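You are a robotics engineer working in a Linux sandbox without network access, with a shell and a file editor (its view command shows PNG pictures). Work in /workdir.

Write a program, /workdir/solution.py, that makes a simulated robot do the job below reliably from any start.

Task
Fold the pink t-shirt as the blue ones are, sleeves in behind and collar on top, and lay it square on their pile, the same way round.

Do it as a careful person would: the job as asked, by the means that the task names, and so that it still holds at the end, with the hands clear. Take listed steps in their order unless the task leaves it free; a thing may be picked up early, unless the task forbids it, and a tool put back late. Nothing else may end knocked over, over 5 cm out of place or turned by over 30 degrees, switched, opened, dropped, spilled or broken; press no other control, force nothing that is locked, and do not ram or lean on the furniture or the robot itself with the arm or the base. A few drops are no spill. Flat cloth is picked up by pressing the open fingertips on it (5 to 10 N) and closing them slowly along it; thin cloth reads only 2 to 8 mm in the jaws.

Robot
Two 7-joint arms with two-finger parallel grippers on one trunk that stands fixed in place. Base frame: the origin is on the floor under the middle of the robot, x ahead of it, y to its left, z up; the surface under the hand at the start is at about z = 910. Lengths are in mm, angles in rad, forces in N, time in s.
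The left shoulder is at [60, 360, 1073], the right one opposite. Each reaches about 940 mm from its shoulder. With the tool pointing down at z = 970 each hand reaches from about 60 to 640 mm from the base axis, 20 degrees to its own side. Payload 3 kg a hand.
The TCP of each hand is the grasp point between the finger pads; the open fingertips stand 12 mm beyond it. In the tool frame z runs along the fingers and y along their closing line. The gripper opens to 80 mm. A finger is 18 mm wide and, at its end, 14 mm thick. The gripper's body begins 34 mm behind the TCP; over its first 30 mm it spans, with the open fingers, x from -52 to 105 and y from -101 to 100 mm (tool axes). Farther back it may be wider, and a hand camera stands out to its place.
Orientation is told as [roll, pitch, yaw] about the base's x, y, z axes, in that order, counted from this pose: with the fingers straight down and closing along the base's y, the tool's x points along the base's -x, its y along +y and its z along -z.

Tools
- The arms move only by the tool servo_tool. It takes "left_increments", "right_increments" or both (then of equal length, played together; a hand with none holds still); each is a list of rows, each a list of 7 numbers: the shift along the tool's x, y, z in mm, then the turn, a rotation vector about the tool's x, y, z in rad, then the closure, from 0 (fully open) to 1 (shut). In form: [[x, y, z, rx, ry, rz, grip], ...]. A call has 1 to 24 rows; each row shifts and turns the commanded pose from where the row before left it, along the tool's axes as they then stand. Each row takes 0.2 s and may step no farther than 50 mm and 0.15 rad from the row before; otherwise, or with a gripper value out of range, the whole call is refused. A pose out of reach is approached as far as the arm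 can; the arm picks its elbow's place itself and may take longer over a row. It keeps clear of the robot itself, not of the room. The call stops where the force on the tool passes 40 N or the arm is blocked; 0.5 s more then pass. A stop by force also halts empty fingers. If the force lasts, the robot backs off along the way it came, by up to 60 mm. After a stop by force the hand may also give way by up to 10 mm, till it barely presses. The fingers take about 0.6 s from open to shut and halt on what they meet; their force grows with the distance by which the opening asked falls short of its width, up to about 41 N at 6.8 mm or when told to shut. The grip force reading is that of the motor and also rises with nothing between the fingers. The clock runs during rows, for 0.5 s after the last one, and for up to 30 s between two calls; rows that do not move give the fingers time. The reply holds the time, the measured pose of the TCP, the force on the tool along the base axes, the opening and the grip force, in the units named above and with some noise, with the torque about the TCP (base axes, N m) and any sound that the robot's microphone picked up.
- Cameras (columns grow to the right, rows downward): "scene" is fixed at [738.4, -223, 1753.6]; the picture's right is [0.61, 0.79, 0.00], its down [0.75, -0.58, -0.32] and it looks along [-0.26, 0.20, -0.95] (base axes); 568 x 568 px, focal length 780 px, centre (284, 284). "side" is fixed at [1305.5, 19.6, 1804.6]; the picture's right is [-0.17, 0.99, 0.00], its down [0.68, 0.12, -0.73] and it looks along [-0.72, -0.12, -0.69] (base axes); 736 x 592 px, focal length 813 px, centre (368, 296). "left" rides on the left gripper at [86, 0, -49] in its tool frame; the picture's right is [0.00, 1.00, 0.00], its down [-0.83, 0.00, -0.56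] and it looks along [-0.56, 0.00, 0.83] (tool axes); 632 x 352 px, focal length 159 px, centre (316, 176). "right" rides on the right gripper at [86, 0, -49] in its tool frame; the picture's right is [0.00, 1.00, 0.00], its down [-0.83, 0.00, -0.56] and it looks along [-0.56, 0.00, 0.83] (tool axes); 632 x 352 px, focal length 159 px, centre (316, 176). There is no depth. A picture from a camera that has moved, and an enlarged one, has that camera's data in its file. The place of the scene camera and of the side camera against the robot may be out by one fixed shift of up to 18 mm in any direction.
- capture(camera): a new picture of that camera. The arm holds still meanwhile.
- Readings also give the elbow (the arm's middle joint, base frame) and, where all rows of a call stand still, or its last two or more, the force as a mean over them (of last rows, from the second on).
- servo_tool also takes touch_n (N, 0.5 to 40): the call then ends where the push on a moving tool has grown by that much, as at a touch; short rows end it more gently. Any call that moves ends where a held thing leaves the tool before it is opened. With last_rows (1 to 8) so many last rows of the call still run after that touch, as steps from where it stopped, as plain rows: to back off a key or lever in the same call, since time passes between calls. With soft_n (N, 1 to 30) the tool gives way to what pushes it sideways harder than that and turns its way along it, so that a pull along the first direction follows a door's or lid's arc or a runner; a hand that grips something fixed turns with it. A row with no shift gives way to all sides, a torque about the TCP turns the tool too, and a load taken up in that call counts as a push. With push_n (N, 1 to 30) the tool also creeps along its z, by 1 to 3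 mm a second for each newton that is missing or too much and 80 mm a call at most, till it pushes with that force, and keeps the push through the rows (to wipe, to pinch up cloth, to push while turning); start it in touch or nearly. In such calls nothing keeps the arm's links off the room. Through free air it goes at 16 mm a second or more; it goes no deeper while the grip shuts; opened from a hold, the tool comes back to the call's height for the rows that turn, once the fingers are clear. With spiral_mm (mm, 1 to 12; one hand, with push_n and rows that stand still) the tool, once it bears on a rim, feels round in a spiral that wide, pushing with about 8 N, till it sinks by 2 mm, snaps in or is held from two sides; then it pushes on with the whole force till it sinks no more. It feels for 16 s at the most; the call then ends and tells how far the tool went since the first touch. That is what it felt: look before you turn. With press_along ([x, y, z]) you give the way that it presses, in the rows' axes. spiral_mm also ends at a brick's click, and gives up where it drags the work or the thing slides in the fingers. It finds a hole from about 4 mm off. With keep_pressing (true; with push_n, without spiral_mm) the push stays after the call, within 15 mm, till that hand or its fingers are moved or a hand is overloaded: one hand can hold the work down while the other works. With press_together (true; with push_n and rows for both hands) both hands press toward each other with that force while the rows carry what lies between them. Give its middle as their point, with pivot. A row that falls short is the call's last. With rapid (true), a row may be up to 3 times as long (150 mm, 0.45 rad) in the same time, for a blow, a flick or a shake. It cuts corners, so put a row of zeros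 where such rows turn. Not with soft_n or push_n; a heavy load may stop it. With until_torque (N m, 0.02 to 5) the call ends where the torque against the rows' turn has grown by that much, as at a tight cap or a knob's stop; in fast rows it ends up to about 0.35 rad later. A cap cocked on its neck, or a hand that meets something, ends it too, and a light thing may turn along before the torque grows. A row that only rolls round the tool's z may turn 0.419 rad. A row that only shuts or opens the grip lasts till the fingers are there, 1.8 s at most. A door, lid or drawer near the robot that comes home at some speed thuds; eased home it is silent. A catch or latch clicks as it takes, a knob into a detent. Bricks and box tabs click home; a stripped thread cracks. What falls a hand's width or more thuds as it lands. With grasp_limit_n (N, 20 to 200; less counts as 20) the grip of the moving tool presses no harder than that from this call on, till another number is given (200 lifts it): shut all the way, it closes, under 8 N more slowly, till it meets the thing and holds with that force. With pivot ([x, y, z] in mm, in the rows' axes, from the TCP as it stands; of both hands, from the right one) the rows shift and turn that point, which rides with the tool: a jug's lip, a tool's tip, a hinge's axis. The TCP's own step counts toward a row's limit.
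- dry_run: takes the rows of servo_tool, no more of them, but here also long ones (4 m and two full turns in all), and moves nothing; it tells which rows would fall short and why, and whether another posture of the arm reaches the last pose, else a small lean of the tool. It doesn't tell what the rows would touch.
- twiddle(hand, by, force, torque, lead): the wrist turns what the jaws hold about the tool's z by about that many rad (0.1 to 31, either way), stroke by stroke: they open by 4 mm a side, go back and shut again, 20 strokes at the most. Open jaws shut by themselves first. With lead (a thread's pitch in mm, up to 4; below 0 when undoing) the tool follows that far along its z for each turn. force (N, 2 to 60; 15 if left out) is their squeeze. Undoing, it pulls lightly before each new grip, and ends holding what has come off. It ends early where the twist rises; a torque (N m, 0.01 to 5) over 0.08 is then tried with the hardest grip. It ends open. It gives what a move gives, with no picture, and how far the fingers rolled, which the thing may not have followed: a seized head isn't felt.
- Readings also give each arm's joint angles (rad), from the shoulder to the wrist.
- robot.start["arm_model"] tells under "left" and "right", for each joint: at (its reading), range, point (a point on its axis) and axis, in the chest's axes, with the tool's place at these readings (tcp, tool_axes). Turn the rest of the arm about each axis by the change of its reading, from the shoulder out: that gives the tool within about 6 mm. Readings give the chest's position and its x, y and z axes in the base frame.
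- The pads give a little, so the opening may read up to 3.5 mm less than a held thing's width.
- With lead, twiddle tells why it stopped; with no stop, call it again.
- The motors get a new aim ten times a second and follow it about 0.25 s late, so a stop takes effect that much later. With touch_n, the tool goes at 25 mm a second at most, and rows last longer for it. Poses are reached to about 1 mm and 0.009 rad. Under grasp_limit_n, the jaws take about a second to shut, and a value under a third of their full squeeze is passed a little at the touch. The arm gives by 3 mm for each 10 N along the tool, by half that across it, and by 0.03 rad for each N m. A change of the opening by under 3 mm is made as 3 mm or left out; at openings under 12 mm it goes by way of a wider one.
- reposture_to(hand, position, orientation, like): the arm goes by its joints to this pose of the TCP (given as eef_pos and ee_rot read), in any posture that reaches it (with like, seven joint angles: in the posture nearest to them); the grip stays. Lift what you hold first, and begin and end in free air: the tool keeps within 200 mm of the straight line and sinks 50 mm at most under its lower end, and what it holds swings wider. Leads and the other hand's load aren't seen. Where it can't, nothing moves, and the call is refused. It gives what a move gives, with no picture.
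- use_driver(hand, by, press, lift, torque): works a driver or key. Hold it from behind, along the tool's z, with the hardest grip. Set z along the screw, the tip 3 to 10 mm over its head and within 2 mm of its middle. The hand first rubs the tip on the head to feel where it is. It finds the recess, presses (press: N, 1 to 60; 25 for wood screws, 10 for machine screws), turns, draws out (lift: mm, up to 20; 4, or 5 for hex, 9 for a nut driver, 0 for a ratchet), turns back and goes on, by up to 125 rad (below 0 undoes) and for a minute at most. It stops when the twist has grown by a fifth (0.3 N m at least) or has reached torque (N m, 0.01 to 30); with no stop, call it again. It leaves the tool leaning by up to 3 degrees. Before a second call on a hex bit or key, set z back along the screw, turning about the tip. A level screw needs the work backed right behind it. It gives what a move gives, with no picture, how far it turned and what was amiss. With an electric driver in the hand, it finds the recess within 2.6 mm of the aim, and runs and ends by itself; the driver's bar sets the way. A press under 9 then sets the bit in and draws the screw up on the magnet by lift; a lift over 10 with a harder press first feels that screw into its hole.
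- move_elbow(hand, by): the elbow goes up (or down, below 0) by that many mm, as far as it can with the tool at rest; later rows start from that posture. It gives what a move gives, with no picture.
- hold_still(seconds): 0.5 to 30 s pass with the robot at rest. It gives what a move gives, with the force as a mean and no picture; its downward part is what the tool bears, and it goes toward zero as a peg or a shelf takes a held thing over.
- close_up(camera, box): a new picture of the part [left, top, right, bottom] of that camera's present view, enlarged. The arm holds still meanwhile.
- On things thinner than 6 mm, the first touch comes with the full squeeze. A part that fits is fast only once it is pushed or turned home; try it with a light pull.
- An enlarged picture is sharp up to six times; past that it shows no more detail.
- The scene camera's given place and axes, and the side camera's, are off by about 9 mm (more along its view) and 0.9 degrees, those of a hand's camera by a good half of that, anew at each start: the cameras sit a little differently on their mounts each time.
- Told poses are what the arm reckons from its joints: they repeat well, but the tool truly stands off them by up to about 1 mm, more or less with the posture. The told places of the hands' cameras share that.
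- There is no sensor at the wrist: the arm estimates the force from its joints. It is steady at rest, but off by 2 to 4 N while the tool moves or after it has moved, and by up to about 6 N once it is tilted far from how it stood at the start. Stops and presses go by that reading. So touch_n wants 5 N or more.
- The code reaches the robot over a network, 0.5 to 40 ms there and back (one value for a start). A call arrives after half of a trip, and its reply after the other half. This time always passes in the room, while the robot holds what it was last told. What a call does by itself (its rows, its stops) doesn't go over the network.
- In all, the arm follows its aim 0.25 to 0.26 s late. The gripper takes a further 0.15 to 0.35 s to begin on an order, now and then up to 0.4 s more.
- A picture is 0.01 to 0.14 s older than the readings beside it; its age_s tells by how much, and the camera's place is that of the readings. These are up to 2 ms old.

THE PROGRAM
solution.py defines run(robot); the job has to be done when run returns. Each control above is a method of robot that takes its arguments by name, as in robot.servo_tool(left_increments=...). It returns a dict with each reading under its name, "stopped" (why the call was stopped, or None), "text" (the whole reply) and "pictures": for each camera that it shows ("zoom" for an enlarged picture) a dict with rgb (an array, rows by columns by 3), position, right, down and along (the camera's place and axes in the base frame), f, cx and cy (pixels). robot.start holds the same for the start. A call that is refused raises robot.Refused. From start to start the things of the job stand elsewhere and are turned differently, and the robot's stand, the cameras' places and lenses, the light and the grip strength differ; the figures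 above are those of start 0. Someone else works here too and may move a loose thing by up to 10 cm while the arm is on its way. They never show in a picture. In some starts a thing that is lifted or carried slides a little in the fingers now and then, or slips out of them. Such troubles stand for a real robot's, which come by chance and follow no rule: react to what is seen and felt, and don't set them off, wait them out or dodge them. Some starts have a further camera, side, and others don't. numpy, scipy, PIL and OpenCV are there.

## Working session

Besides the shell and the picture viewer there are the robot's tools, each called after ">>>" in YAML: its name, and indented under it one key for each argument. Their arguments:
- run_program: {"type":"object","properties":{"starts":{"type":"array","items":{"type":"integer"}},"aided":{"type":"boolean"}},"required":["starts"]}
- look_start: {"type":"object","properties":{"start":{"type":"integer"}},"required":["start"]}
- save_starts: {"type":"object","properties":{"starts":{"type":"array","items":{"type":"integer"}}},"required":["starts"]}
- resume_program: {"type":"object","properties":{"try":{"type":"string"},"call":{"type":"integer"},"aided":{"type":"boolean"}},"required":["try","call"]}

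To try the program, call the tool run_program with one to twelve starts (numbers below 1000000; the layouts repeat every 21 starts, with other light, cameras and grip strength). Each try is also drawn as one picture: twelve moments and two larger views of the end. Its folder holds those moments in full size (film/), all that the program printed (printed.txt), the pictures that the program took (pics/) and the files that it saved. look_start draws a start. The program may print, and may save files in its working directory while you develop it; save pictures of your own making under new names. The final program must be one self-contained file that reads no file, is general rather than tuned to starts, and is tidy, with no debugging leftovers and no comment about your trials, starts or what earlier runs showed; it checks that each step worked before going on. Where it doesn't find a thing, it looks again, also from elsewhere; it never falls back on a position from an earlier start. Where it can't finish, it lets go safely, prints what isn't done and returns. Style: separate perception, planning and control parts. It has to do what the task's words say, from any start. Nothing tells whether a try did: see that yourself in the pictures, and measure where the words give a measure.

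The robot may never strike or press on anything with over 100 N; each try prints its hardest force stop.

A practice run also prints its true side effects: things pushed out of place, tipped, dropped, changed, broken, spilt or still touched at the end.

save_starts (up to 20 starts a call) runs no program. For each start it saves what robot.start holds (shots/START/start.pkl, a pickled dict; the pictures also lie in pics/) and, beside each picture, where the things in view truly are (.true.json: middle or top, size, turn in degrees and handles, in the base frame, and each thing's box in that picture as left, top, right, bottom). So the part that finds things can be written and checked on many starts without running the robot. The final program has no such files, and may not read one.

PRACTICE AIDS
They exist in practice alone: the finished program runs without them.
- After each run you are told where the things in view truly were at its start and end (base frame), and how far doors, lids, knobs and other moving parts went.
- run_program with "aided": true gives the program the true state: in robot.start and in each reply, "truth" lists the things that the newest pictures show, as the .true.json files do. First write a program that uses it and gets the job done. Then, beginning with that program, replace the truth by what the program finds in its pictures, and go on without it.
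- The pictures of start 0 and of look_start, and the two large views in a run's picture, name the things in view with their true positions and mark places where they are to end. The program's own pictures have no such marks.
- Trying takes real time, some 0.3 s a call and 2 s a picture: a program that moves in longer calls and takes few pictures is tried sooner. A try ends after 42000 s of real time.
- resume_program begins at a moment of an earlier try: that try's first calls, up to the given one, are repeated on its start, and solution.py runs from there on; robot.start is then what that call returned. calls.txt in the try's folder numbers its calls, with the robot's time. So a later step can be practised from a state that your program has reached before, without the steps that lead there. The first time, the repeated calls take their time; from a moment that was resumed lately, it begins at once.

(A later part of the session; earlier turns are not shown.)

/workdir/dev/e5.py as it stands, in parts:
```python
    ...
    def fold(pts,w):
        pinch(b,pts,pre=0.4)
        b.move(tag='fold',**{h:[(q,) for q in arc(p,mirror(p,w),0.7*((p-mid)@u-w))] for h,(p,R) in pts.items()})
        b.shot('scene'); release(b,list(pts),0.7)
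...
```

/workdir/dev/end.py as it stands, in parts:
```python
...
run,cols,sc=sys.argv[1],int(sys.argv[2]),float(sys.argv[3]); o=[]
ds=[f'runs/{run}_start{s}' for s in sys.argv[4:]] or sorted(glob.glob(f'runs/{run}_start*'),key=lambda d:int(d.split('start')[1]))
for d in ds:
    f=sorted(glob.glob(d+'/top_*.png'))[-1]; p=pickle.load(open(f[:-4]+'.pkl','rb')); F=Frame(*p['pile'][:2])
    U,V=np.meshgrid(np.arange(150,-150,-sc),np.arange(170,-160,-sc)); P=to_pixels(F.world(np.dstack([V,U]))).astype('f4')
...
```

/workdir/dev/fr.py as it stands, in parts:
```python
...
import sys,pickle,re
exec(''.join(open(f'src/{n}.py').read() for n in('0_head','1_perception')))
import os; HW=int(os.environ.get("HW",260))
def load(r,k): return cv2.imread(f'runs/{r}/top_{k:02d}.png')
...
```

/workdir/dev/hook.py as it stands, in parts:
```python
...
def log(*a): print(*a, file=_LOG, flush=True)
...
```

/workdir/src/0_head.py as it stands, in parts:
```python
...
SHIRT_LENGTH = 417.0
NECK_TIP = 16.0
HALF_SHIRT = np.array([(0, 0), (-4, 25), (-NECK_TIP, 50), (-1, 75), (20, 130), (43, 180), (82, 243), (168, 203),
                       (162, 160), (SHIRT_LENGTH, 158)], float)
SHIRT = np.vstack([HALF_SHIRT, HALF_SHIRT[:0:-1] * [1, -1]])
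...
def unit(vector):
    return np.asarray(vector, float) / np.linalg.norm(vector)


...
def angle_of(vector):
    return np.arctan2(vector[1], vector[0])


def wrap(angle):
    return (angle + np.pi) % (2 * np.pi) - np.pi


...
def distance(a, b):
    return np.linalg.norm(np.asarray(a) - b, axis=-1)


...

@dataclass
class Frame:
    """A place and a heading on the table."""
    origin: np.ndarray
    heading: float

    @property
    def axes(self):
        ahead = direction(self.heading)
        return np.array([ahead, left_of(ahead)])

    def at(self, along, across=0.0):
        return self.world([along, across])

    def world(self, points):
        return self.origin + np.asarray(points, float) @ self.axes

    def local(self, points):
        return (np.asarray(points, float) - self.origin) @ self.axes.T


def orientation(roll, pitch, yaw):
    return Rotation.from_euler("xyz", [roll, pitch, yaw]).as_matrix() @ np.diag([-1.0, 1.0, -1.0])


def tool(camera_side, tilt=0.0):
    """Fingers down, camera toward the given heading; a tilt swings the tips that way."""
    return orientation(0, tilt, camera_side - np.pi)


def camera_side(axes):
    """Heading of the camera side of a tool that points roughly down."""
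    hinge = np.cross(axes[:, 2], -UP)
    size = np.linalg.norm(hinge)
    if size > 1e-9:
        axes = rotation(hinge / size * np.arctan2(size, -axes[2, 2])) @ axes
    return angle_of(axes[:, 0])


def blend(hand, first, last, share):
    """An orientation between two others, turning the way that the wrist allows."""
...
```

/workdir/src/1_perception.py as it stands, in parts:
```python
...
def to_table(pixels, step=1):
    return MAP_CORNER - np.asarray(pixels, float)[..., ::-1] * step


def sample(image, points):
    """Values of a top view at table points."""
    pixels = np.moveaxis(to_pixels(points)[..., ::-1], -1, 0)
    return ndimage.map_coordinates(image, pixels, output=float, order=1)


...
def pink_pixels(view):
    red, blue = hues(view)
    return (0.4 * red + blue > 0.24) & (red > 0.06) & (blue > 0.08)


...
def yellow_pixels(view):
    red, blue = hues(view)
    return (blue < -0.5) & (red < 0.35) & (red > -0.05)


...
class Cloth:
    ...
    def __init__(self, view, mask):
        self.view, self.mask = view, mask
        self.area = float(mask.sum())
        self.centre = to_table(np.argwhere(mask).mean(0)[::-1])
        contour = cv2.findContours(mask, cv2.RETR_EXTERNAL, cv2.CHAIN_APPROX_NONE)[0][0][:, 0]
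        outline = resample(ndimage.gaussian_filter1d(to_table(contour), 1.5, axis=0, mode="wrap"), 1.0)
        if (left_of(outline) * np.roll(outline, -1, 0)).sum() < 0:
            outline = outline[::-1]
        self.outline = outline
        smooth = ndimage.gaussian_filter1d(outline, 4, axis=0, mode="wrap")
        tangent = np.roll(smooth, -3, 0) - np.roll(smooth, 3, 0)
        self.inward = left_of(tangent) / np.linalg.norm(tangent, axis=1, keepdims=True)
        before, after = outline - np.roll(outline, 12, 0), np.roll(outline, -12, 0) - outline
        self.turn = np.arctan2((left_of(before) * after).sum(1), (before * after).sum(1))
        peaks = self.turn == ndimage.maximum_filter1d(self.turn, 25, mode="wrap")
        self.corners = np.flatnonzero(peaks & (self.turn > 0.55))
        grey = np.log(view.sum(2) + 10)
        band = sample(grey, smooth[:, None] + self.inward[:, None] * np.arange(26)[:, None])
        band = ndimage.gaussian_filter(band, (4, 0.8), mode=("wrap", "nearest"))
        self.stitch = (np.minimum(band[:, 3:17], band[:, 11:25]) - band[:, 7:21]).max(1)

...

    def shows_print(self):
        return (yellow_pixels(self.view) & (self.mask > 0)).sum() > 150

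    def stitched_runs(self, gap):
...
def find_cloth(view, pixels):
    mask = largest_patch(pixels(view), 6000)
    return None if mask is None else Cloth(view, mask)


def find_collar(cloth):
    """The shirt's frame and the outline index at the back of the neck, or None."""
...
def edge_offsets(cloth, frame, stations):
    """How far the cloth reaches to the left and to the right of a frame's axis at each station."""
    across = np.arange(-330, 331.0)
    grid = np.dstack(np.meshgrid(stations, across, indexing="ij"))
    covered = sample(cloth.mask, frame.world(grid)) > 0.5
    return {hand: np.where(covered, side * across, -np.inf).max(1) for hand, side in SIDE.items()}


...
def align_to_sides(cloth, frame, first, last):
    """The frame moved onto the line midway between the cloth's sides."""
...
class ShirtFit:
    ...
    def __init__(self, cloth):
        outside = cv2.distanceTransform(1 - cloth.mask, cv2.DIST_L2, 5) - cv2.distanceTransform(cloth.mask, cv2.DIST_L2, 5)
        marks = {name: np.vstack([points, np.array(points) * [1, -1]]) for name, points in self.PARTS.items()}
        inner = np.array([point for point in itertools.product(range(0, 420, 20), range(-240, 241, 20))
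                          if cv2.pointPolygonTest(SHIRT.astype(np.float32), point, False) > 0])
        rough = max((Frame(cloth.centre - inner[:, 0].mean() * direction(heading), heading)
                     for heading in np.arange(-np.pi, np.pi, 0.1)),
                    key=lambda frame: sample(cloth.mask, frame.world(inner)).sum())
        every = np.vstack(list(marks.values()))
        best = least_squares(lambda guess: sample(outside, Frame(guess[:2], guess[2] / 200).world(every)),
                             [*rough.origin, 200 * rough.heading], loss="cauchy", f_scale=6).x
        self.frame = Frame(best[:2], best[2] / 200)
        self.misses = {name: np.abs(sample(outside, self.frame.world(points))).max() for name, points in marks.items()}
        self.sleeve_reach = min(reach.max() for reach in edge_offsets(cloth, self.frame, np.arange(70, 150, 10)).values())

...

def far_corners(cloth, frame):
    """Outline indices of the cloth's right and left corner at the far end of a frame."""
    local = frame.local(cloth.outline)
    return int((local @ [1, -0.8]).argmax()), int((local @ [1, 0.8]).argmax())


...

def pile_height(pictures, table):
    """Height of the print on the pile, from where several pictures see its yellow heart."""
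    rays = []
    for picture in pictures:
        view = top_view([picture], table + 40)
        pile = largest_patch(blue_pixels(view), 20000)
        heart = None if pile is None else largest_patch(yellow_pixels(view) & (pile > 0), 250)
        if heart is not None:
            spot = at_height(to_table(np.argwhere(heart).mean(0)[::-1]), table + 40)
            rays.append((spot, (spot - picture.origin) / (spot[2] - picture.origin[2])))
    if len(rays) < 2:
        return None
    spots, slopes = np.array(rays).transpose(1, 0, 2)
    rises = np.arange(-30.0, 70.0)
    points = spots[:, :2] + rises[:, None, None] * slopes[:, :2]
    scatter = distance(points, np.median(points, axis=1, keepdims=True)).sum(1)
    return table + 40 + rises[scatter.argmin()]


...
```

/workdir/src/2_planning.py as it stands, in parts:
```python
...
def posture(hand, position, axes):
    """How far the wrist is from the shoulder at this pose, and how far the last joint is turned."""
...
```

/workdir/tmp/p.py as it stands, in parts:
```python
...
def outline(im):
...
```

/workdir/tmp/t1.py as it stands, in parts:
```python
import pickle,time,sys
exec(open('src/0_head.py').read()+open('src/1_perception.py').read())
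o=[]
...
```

View /workdir/tmp/b.png

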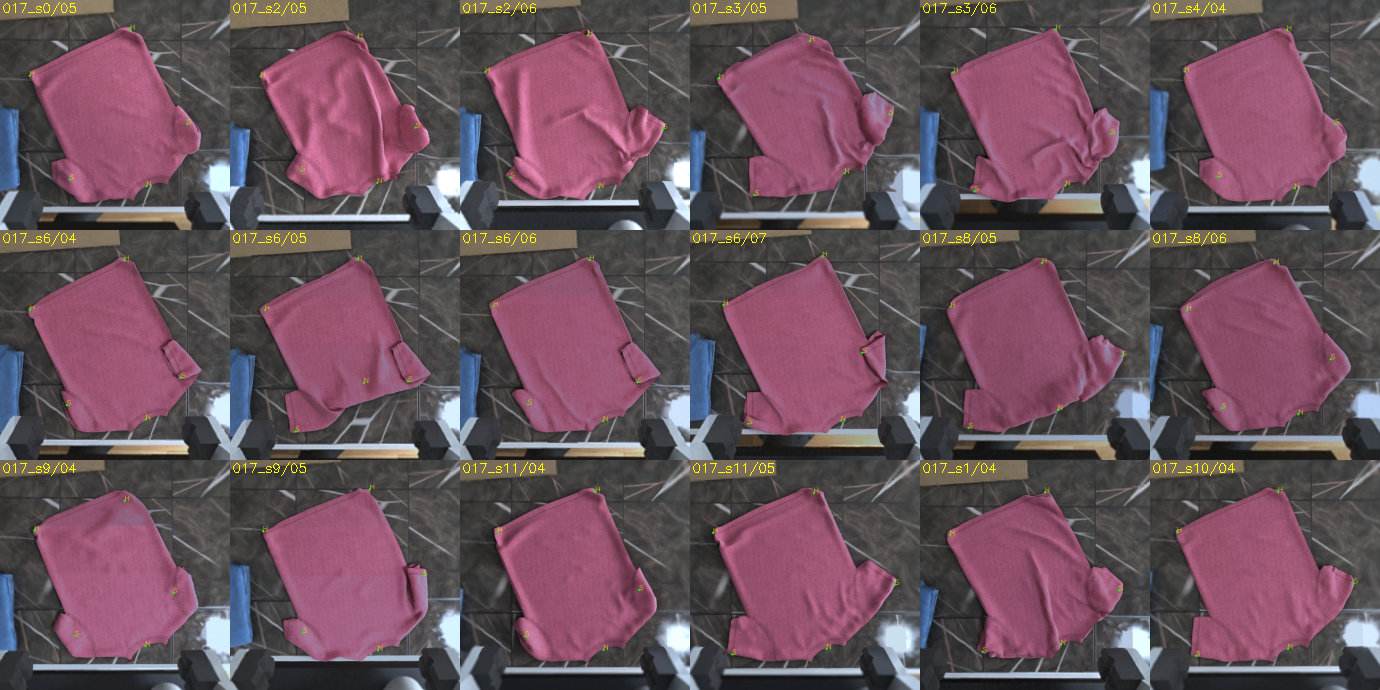

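View /workdir/tmp/a.png

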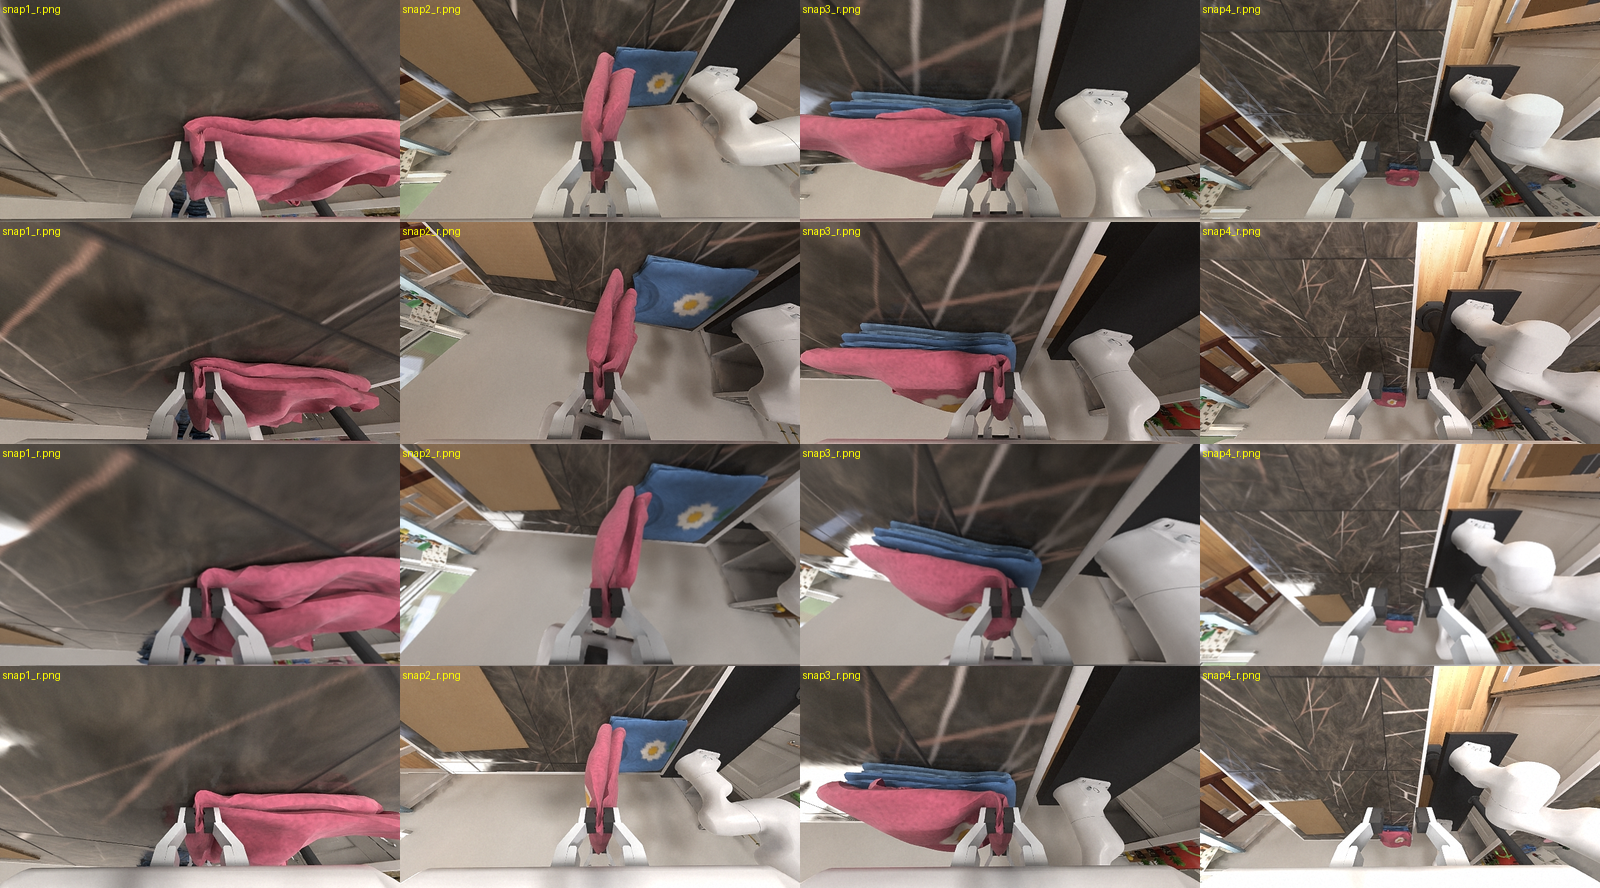

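```bash
cd /workdir && grep -l -i "left the tool\|slipped" runs/0*/log.txt | tr '\n' ' '; echo; grep -i -B1 "left the tool" runs/01[3-7]*/log.txt | sed -E 's/F\[[^]]*\]//g' | cut -c6-260; grep -oh "\[.[a-z].*\]$" runs/01[5-7]*/log.txt | grep -v "^\[[a-z_]*/" | sed -E 's/[0-9.]+/N/g' | cut -c1-120 | sort | uniq -c | sort -rn | head
```

```text
runs/013_start1/log.txt runs/013_start4/log.txt runs/014_start1/log.txt runs/014_start11/log.txt runs/016_start2/log.txt 
013_start1/log.txt-31[take/pinch] t=53.3 w=709  |l [674, -156, 926]  6.4 |r [533, -336, 929]  3.2 
013_start1/log.txt:32[lift/carry] t=54.8 w=742 stopped in row 4 (left hand): the held thing left the tool; the commanded pose is now the measured one |l [655, -103, 1064]  0.0 |r [553, -290, 1066]  3.2 ['stopped in row 4 (left hand): the held thing left t

013_start4/log.txt-58[take/pinch] t=81.6 w=1102  |l [266, -242, 925]  48.4 |r [379, -472, 929]  47.9 
013_start4/log.txt:59[take/pinch] t=89.0 w=1270 stopped in row 5 (right hand): the held thing left the tool; the commanded pose is now the measured one |l [266, -243, 926]  8.5 |r [380, -473, 930]  6.6 ['stopped in row 5 (right hand): the held thing left 

014_start1/log.txt-99[take/pinch] t=155.0 w=4270  |l [385, -125, 927]  2.8 |r [437, -250, 928]  7.2 
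014_start1/log.txt:100[fold_in_half/carry] t=156.2 w=4296 stopped in row 4 (right hand): the held thing left the tool; the commanded pose is now the measured one |l [408, -115, 986]  2.8 |r [459, -241, 989]  0.0 ['stopped in row 4 (right hand): the held t

014_start11/log.txt-33[take/pinch] t=38.4 w=985  |l [730, -70, 926]  48.0 |r [558, -231, 929]  47.7 
014_start11/log.txt:34[take/pinch] t=45.4 w=1433 stopped in row 7 (right hand): the held thing left the tool; the commanded pose is now the measured one |l [731, -70, 926]  4.2 |r [558, -230, 929]  10.8 ['stopped in row 7 (right hand): the held thing left

016_start2/log.txt-42[take/pinch] t=66.8 w=942  |l [678, -69, 925]  48.0 |r [641, -303, 932]  48.0 
016_start2/log.txt:43[take/pinch] t=75.8 w=1156 stopped in row 7 (left hand): the held thing left the tool; the commanded pose is now the measured one |l [678, -69, 925]  6.6 |r [641, -304, 932]  5.4 ['stopped in row 7 (left hand): the held thing left the
016_start2/log.txt:SETBACK a move was stopped: stopped in row 7 (left hand): the held thing left the tool; the commanded pose is now the measured one
```

```bash
cd /workdir && python3 - <<'E'
import re,glob
# widths while carrying: look for decreases (sliding)
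for f in sorted(glob.glob('runs/01[67]_start*/log.txt')):
    out=[];cur=None
    for l in open(f):
        m=re.match(r'\d+\[(\w+)/(\w+)\]',l)
        if not m: continue
        w=[float(x) for x in re.findall(r'F\[[^]]*\] ([\d.]+)',l)]
        if m[2]=='pinch': cur=w
        elif m[2]=='carry' and cur:
            d=[c-x for c,x in zip(cur,w) if c<25]
            if max(d)>1.0: out.append((m[1],cur,w))
            last=w
    print(f[5:-8],out[:3])
E
```

```text
016_start0 [('lift', [2.9, 5.5], [2.9, 3.4]), ('lay_from_shoulders', [2.9, 5.5], [2.9, 3.2]), ('lay_from_shoulders', [2.9, 5.5], [2.9, 3.2])]
016_start1 [('flip_edge', [31.6, 6.8], [31.6, 3.2]), ('flip_edge', [31.6, 5.6], [31.6, 3.8]), ('fold_onto_pile', [8.4, 8.4], [3.2, 4.4])]
016_start10 [('fold_onto_pile', [6.7, 3.4], [5.2, 3.1]), ('fold_onto_pile', [6.7, 3.4], [5.1, 3.0]), ('fold_onto_pile', [6.7, 3.4], [5.1, 3.0])]
016_start11 []
016_start18 [('lift', [3.1, 6.1], [3.1, 3.7]), ('lay_from_shoulders', [3.1, 6.1], [3.1, 3.4]), ('lay_from_shoulders', [3.1, 6.1], [3.1, 3.4])]
016_start2 [('drag', [80.1, 4.8], [80.1, 2.7]), ('lift', [2.7, 6.0], [2.7, 3.6]), ('lay_from_shoulders', [2.7, 6.0], [2.7, 3.6])]
016_start3 [('drag', [80.0, 5.7], [80.0, 4.0]), ('lay_from_shoulders', [2.6, 7.6], [2.5, 6.5]), ('lift', [5.7, 5.6], [3.0, 3.3])]
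016_start4 [('lift', [4.9, 4.5], [3.4, 4.2]), ('lay_from_shoulders', [4.9, 4.5], [3.4, 4.1]), ('lay_from_shoulders', [4.9, 4.5], [3.4, 4.2])]
016_start5 [('drag', [80.0, 5.5], [80.0, 3.8]), ('lift', [5.7, 3.8], [2.7, 3.6]), ('lay_from_shoulders', [5.7, 3.8], [2.7, 3.6])]
016_start6 [('lift', [5.5, 5.9], [3.1, 2.7]), ('lay_from_shoulders', [5.5, 5.9], [3.1, 2.7]), ('lay_from_shoulders', [5.5, 5.9], [3.1, 2.7])]
016_start8 [('lift', [2.8, 5.3], [2.8, 2.8]), ('lay_from_shoulders', [2.8, 5.3], [2.8, 2.8]), ('lay_from_shoulders', [2.8, 5.3], [2.8, 2.8])]
016_start9 [('lift', [2.9, 6.4], [2.6, 3.5]), ('lay_from_shoulders', [2.9, 6.4], [2.6, 3.2]), ('lay_from_shoulders', [2.9, 6.4], [2.6, 3.2])]
017_start0 [('drag', [79.9, 5.2], [79.9, 3.6])]
017_start1 [('lift', [3.4, 6.2], [3.2, 2.8]), ('lay_from_shoulders', [3.4, 6.2], [3.2, 2.6]), ('lay_from_shoulders', [3.4, 6.2], [3.2, 2.6])]
017_start10 [('lift', [4.7, 6.4], [4.1, 5.2]), ('lay_from_shoulders', [4.7, 6.4], [4.1, 4.8]), ('lay_from_shoulders', [4.7, 6.4], [4.2, 4.9])]
017_start11 [('lift', [2.7, 6.6], [2.4, 4.2]), ('lay_from_shoulders', [2.7, 6.6], [2.4, 3.9]), ('lay_from_shoulders', [2.7, 6.6], [2.4, 3.9])]
017_start18 [('lift', [3.1, 6.1], [3.1, 3.7]), ('lay_from_shoulders', [3.1, 6.1], [3.1, 3.7]), ('lay_from_shoulders', [3.1, 6.1], [3.1, 3.7])]
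017_start2 [('lift', [4.2, 5.4], [2.4, 4.8]), ('lay_from_shoulders', [4.2, 5.4], [2.4, 4.5]), ('lay_from_shoulders', [4.2, 5.4], [2.4, 4.8])]
017_start3 [('lift', [6.9, 5.6], [3.3, 3.7]), ('lay_from_shoulders', [6.9, 5.6], [3.3, 3.7]), ('lay_from_shoulders', [6.9, 5.6], [3.3, 3.7])]
017_start4 [('fold_in_half', [5.3, 7.8], [4.9, 6.3])]
017_start5 []
017_start6 [('lift', [6.6, 7.0], [3.1, 3.9]), ('lay_from_shoulders', [6.6, 7.0], [3.1, 3.5]), ('lay_from_shoulders', [6.6, 7.0], [3.1, 3.9])]
017_start8 [('lift', [6.2, 6.5], [2.5, 5.6]), ('lay_from_shoulders', [6.2, 6.5], [2.5, 5.3]), ('lay_from_shoulders', [6.2, 6.5], [2.5, 5.9])]
017_start9 [('lift', [6.7, 7.0], [2.6, 3.5]), ('lay_from_shoulders', [6.7, 7.0], [2.6, 3.5]), ('lay_from_shoulders', [6.7, 7.0], [2.6, 3.5])]
```

```bash
cd /workdir && cp -r src src_017
python3 - <<'E'
p=open('src/1_perception.py').read()
# --- Cloth additions
p=p.replace('''    def shows_print(self):
        return (yellow_pixels(self.view) & (self.mask > 0)).sum() > 150
''','''    def flower(self):
        """Where the yellow heart of the print shows, or None."""
        heart = np.argwhere(yellow_pixels(self.view) & (self.mask > 0))
        return to_table(heart.mean(0)[::-1]) if len(heart) > 150 else None

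    def is_still_at(self, point, view):
        """Whether a new view shows the cloth round a point as this one does."""
        near = point + np.array(list(itertools.product(range(-48, 49, 4), repeat=2)))
        depth = sample(self.depth, near)
        pink = sample(pink_pixels(view).astype(np.uint8), near) > 0.5
        return (pink & (depth > 8)).sum() >= 0.6 * (depth > 8).sum() and (pink & (depth < -20)).sum() <= 0.5 * (depth < -20).sum()
''')
p=p.replace('''        self.area = float(mask.sum())
''','''        self.area = float(mask.sum())
        self.depth = cv2.distanceTransform(mask, cv2.DIST_L2, 5) - cv2.distanceTransform(1 - mask, cv2.DIST_L2, 5)
''')
p=p.replace('''        outside = cv2.distanceTransform(1 - cloth.mask, cv2.DIST_L2, 5) - cv2.distanceTransform(cloth.mask, cv2.DIST_L2, 5)
''','''        outside = -cloth.depth
''').replace("sample(outside,","sample(cloth.depth,").replace("        outside = -cloth.depth\n","")
a=p.index("    @property\n    def collar_is_flat"); b=p.index("def far_corners")
p=p[:a]+'''    @property
    def body_is_flat(self):
        return self.misses["side"] < 14 and self.misses["corner"] < 23 and self.misses["hem"] < 14

    @property
    def is_flat(self):
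        return self.body_is_flat and self.misses["collar"] < 14 and self.sleeve_reach > SLEEVE_OUT


def follow_collar(cloth, frame):
    """The shirt's frame, moved to where its collar now is, or None if that is far off or not seen."""
    collar = find_collar(cloth)
    if collar is None:
        return frame if abs(frame.local(cloth.outline)[:, 0].min() + NECK_TIP) < 15 else None
    if abs(wrap(collar[0].heading - frame.heading)) > 0.2:
        return None
    return Frame(collar[0].origin, frame.heading)


'''+p[b:]
a=p.index("@dataclass\nclass Packet"); b=p.index("def pile_height")
p=p[:a]+'''@dataclass
class Packet:
    """A folded shirt; its frame is at its middle, and its print is given in that frame."""
    frame: Frame
    length: float
    width: float
    flower: np.ndarray = None

    def corners(self):
        return self.frame.world(np.array([(1, 1), (-1, 1), (-1, -1), (1, -1)]) * [self.length, self.width] / 2)

    def beyond(self, points):
        """How far points lie outside the packet's rectangle."""
        return (np.abs(self.frame.local(points)) - [self.length / 2, self.width / 2]).max(-1)


def measure_packet(cloth, heading):
    frame = align_to_sides(cloth, Frame(cloth.centre, heading), -75, 60)
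    edges = edge_offsets(cloth, frame, np.linspace(-75, 60, 12))
    along = frame.local(cloth.outline)[:, 0]
    middle = Frame(frame.at((along.max() + along.min()) / 2), frame.heading)
    flower = cloth.flower()
    return Packet(middle, np.ptp(along), float(np.median(edges["left"] + edges["right"])),
                  None if flower is None else middle.local(flower))


def find_pile(view):
    """The top shirt of the pile, heading for its collar. Its print lies toward the fold."""
    cloth = find_cloth(view, blue_pixels)
    flower = None if cloth is None else cloth.flower()
    if flower is None:
        return None
    box = cv2.boxPoints(cv2.minAreaRect(cloth.outline.astype(np.float32)))
    axis = max(np.roll(box, 1, 0) - box, key=lambda side: unit(side) @ (cloth.centre - flower))
    return measure_packet(cloth, angle_of(axis))


def creased_share(cloth, packet):
    """The part of a packet's plain top, below the collar, that lies in the shadow of creases."""
    plain = ndimage.minimum_filter(pink_pixels(cloth.view) & (cloth.depth > 8), 13).astype(np.float32)
    shade = np.log(cloth.view[..., 0] + 10) * plain
    fine, broad = (cv2.GaussianBlur(shade, (0, 0), size) / (cv2.GaussianBlur(plain, (0, 0), size) + 1e-6) for size in (1.5, 8))
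    spots = np.argwhere(plain)
    below = packet.frame.local(to_table(spots[:, ::-1]))[:, 0] < packet.length / 2 - 80
    return ((fine - broad)[tuple(spots[below].T)] < -0.08).mean()


def packet_faults(cloth, pile):
    """What is wrong with the shirt as it lies on the pile."""
    packet = measure_packet(cloth, pile.frame.heading)
    corners = pile.frame.local(packet.corners()) - pile.frame.local(pile.corners())
    wanted_flower = [pile.flower[0] + (packet.length - pile.length) / 2, pile.flower[1]]
    checks = {"its size is not that of the others": max(abs(packet.length - pile.length), abs(packet.width - pile.width - 3)) > 24,
              "it is not square on the pile": np.abs(corners).max() > 25,
              "a part sticks out": packet.beyond(cloth.outline).max() > 15,
              "it is not folded square": cloth.area < 0.85 * packet.length * packet.width,
              "its collar is not on top in the middle": packet.flower is None or distance(packet.flower, wanted_flower) > 28,
              "it is creased": creased_share(cloth, packet) > 0.03}
    return [fault for fault, found in checks.items() if found]


'''+p[b:]
open('src/1_perception.py','w').write(p)
h=open('src/0_head.py').read()
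h=h.replace("NECK_TIP = 16.0\n","NECK_TIP = 16.0\nSLEEVE_OUT = 178.0\n")
open('src/0_head.py','w').write(h)
E
cat > dev/fin.py <<'E'
"""fin.py RUN..: final packet measures (pile frame moved as the truth says)"""
import sys,pickle,glob
exec(''.join(open(f'src/{n}.py').read() for n in('0_head','1_perception')))
for run in sys.argv[1:]:
  for d in sorted(glob.glob(f'runs/{run}_start*'),key=lambda d:int(d.split('start')[1])):
    f=sorted(glob.glob(d+'/top_*.png'))[-1]; p=pickle.load(open(f[:-4]+'.pkl','rb')); P=Packet(Frame(*p['pile'][:2]),*p['pile'][2:4],np.array(p['pile'][4]) if len(p['pile'])>4 else np.array([-48.,0]))
    c=find_cloth(cv2.imread(f)[...,::-1].astype('f4'),pink_pixels)
    if c is None: continue
    k=measure_packet(c,P.frame.heading); b=[t for t in p['truth'] or [] if 'blue' in t['name']]
    T=Frame(np.array(b[0]['centre'][:2]),np.radians(b[0]['yaw']+90)) if b else P.frame
    if not np.isfinite(k.width): print(d,'inf'); continue
    top=[t['top_z'] for t in p['truth'] or [] if 'pink' in t['name']]
    print(d[5:].replace('_start','s'),f'{k.length:.0f}x{k.width:.0f} off',T.local(k.frame.origin).round().astype(int),f'{np.degrees(k.frame.heading-T.heading):.0f}deg pile',P.frame.local(T.origin).round().astype(int),f'out {k.beyond(c.outline).max():.0f} fill {c.area/k.length/k.width:.2f} fl',None if k.flower is None else (k.flower-[k.length/2,0]).round().astype(int),f'cr {creased_share(c,k):.3f}',*top,[x[:12] for x in packet_faults(c,P)])
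E
python3 dev/fin.py 016 017; python3 - <<'E'
exec(''.join(open(f'/workdir/src/{n}.py').read() for n in('0_head','1_perception','2_planning')))
for side in (-1.12,-1.0): print(wrap(posture('left',np.array([515,-117,1077.]),tool(side))[1]+0.8))
for s in (0,5,9,18):
    pl=find_pile(cv2.imread(f'/workdir/runs/017_start{s}/top_02.png')[...,::-1].astype('f4')); print(pl and (pl.length,pl.width,pl.flower))
E
```

```text
016s0 225x212 off [13  4] 5deg pile [ 0 -1] out 6 fill 0.82 fl None cr 0.105 995.0 ['its size is ', 'it is not sq', 'it is not fo', 'its collar i', 'it is crease']
016s1 233x200 off [ 23 -10] -2deg pile [-2  0] out 4 fill 0.81 fl None cr 0.157 1009.0 ['it is not sq', 'it is not fo', 'its collar i', 'it is crease']
016s2 234x201 off [12 -2] 1deg pile [-1 -2] out 10 fill 0.85 fl None cr 0.068 990.0 ['it is not fo', 'its collar i', 'it is crease']
016s3 233x208 off [22 13] 0deg pile [ 2 -2] out 5 fill 0.79 fl None cr 0.115 1005.0 ['it is not sq', 'it is not fo', 'its collar i', 'it is crease']
016s4 227x210 off [  7 -12] 3deg pile [3 0] out 4 fill 0.84 fl None cr 0.020 998.0 ['its size is ', 'it is not sq', 'it is not fo', 'its collar i']
016s5 239x179 off [17 -1] -1deg pile [-2 -2] out 2 fill 0.84 fl None cr 0.085 998.0 ['it is not fo', 'its collar i', 'it is crease']
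016s6 425x344 off [ 107 -308] 14deg pile [1 0] out 82 fill 0.89 fl None cr 0.015 943.0 ['its size is ', 'it is not sq', 'a part stick', 'its collar i']
016s8 261x186 off [22  7] -8deg pile [ 2 -2] out 10 fill 0.79 fl None cr 0.101 1002.0 ['its size is ', 'it is not sq', 'it is not fo', 'its collar i', 'it is crease']
016s9 257x208 off [-14   0] -1deg pile [ 2 -2] out 10 fill 0.90 fl [-157    4] cr 0.031 993.0 ['its size is ', 'it is not sq', 'it is crease']
016s10 211x216 off [25 -3] -0deg pile [ 0 -2] out 6 fill 0.84 fl None cr 0.054 998.0 ['its size is ', 'it is not sq', 'it is not fo', 'its collar i', 'it is crease']
016s11 248x198 off [-13  10] -3deg pile [ 5 -1] out 6 fill 0.88 fl None cr 0.169 998.0 ['it is not sq', 'its collar i', 'it is crease']
016s18 436x194 off [  81 -349] 21deg pile [2 0] out 10 fill 0.95 fl None cr 0.129 948.0 ['its size is ', 'it is not sq', 'its collar i', 'it is crease']
017s0 241x190 off [0 5] 1deg pile [-1  0] out 6 fill 0.89 fl [-146    5] cr 0.092 991.0 ['it is crease']
017s1 241x206 off [-2  2] 0deg pile [-15   0] out 6 fill 0.95 fl [-136    4] cr 0.002 987.0 ['it is not sq']
017s2 244x191 off [-10  11] 4deg pile [-10  -2] out 4 fill 0.91 fl [-146    2] cr 0.027 993.0 ['it is not sq']
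017s3 247x200 off [-5  1] -3deg pile [-20  -1] out 4 fill 0.92 fl [-140   -4] cr 0.028 995.0 ['it is not sq']
017s4 444x168 off [   6 -344] 21deg pile [3 0] out 7 fill 0.96 fl None cr 0.123 951.0 ['its size is ', 'it is not sq', 'its collar i', 'it is crease']
017s5 258x187 off [-4 -5] -12deg pile [-6 -2] out 13 fill 0.91 fl [-133  -18] cr 0.084 1005.0 ['its size is ', 'it is not sq', 'its collar i', 'it is crease']
017s6 230x196 off [-11  -2] -0deg pile [-7  0] out 8 fill 0.94 fl [-144   -4] cr 0.010 991.0 []
017s8 258x183 off [-19  -2] -1deg pile [-6 -3] out 14 fill 0.91 fl [-147   -7] cr 0.021 999.0 ['its size is ', 'it is not sq']
017s9 262x222 off [-18  12] -9deg pile [-6 -2] out 29 fill 0.82 fl [-154  -12] cr 0.129 996.0 ['its size is ', 'it is not sq', 'a part stick', 'it is not fo', 'it is crease']
017s10 235x197 off [-2 10] 2deg pile [-12  -3] out 4 fill 0.91 fl [-147    3] cr 0.013 996.0 []
017s11 232x203 off [-14  -1] 1deg pile [-10   1] out 9 fill 0.94 fl [-148    2] cr 0.028 986.0 ['it is not sq']
017s18 251x187 off [-15  -4] -1deg pile [-7  0] out 4 fill 0.93 fl [-146   -7] cr 0.000 990.0 ['its size is ', 'it is not sq']
-2.6525937228003285
-2.5325937228003284
(np.float64(239.19799433544952), 206.0, array([-46.63527503,   4.85324901]))
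(np.float64(243.22811606982214), 206.5, array([-48.40277203,   0.74929519]))
(np.float64(238.54495052927706), 204.5, array([-45.18980292,   4.51257802]))
(np.float64(238.8584592156037), 205.5, array([-46.59111269,   5.4707596 ]))
```

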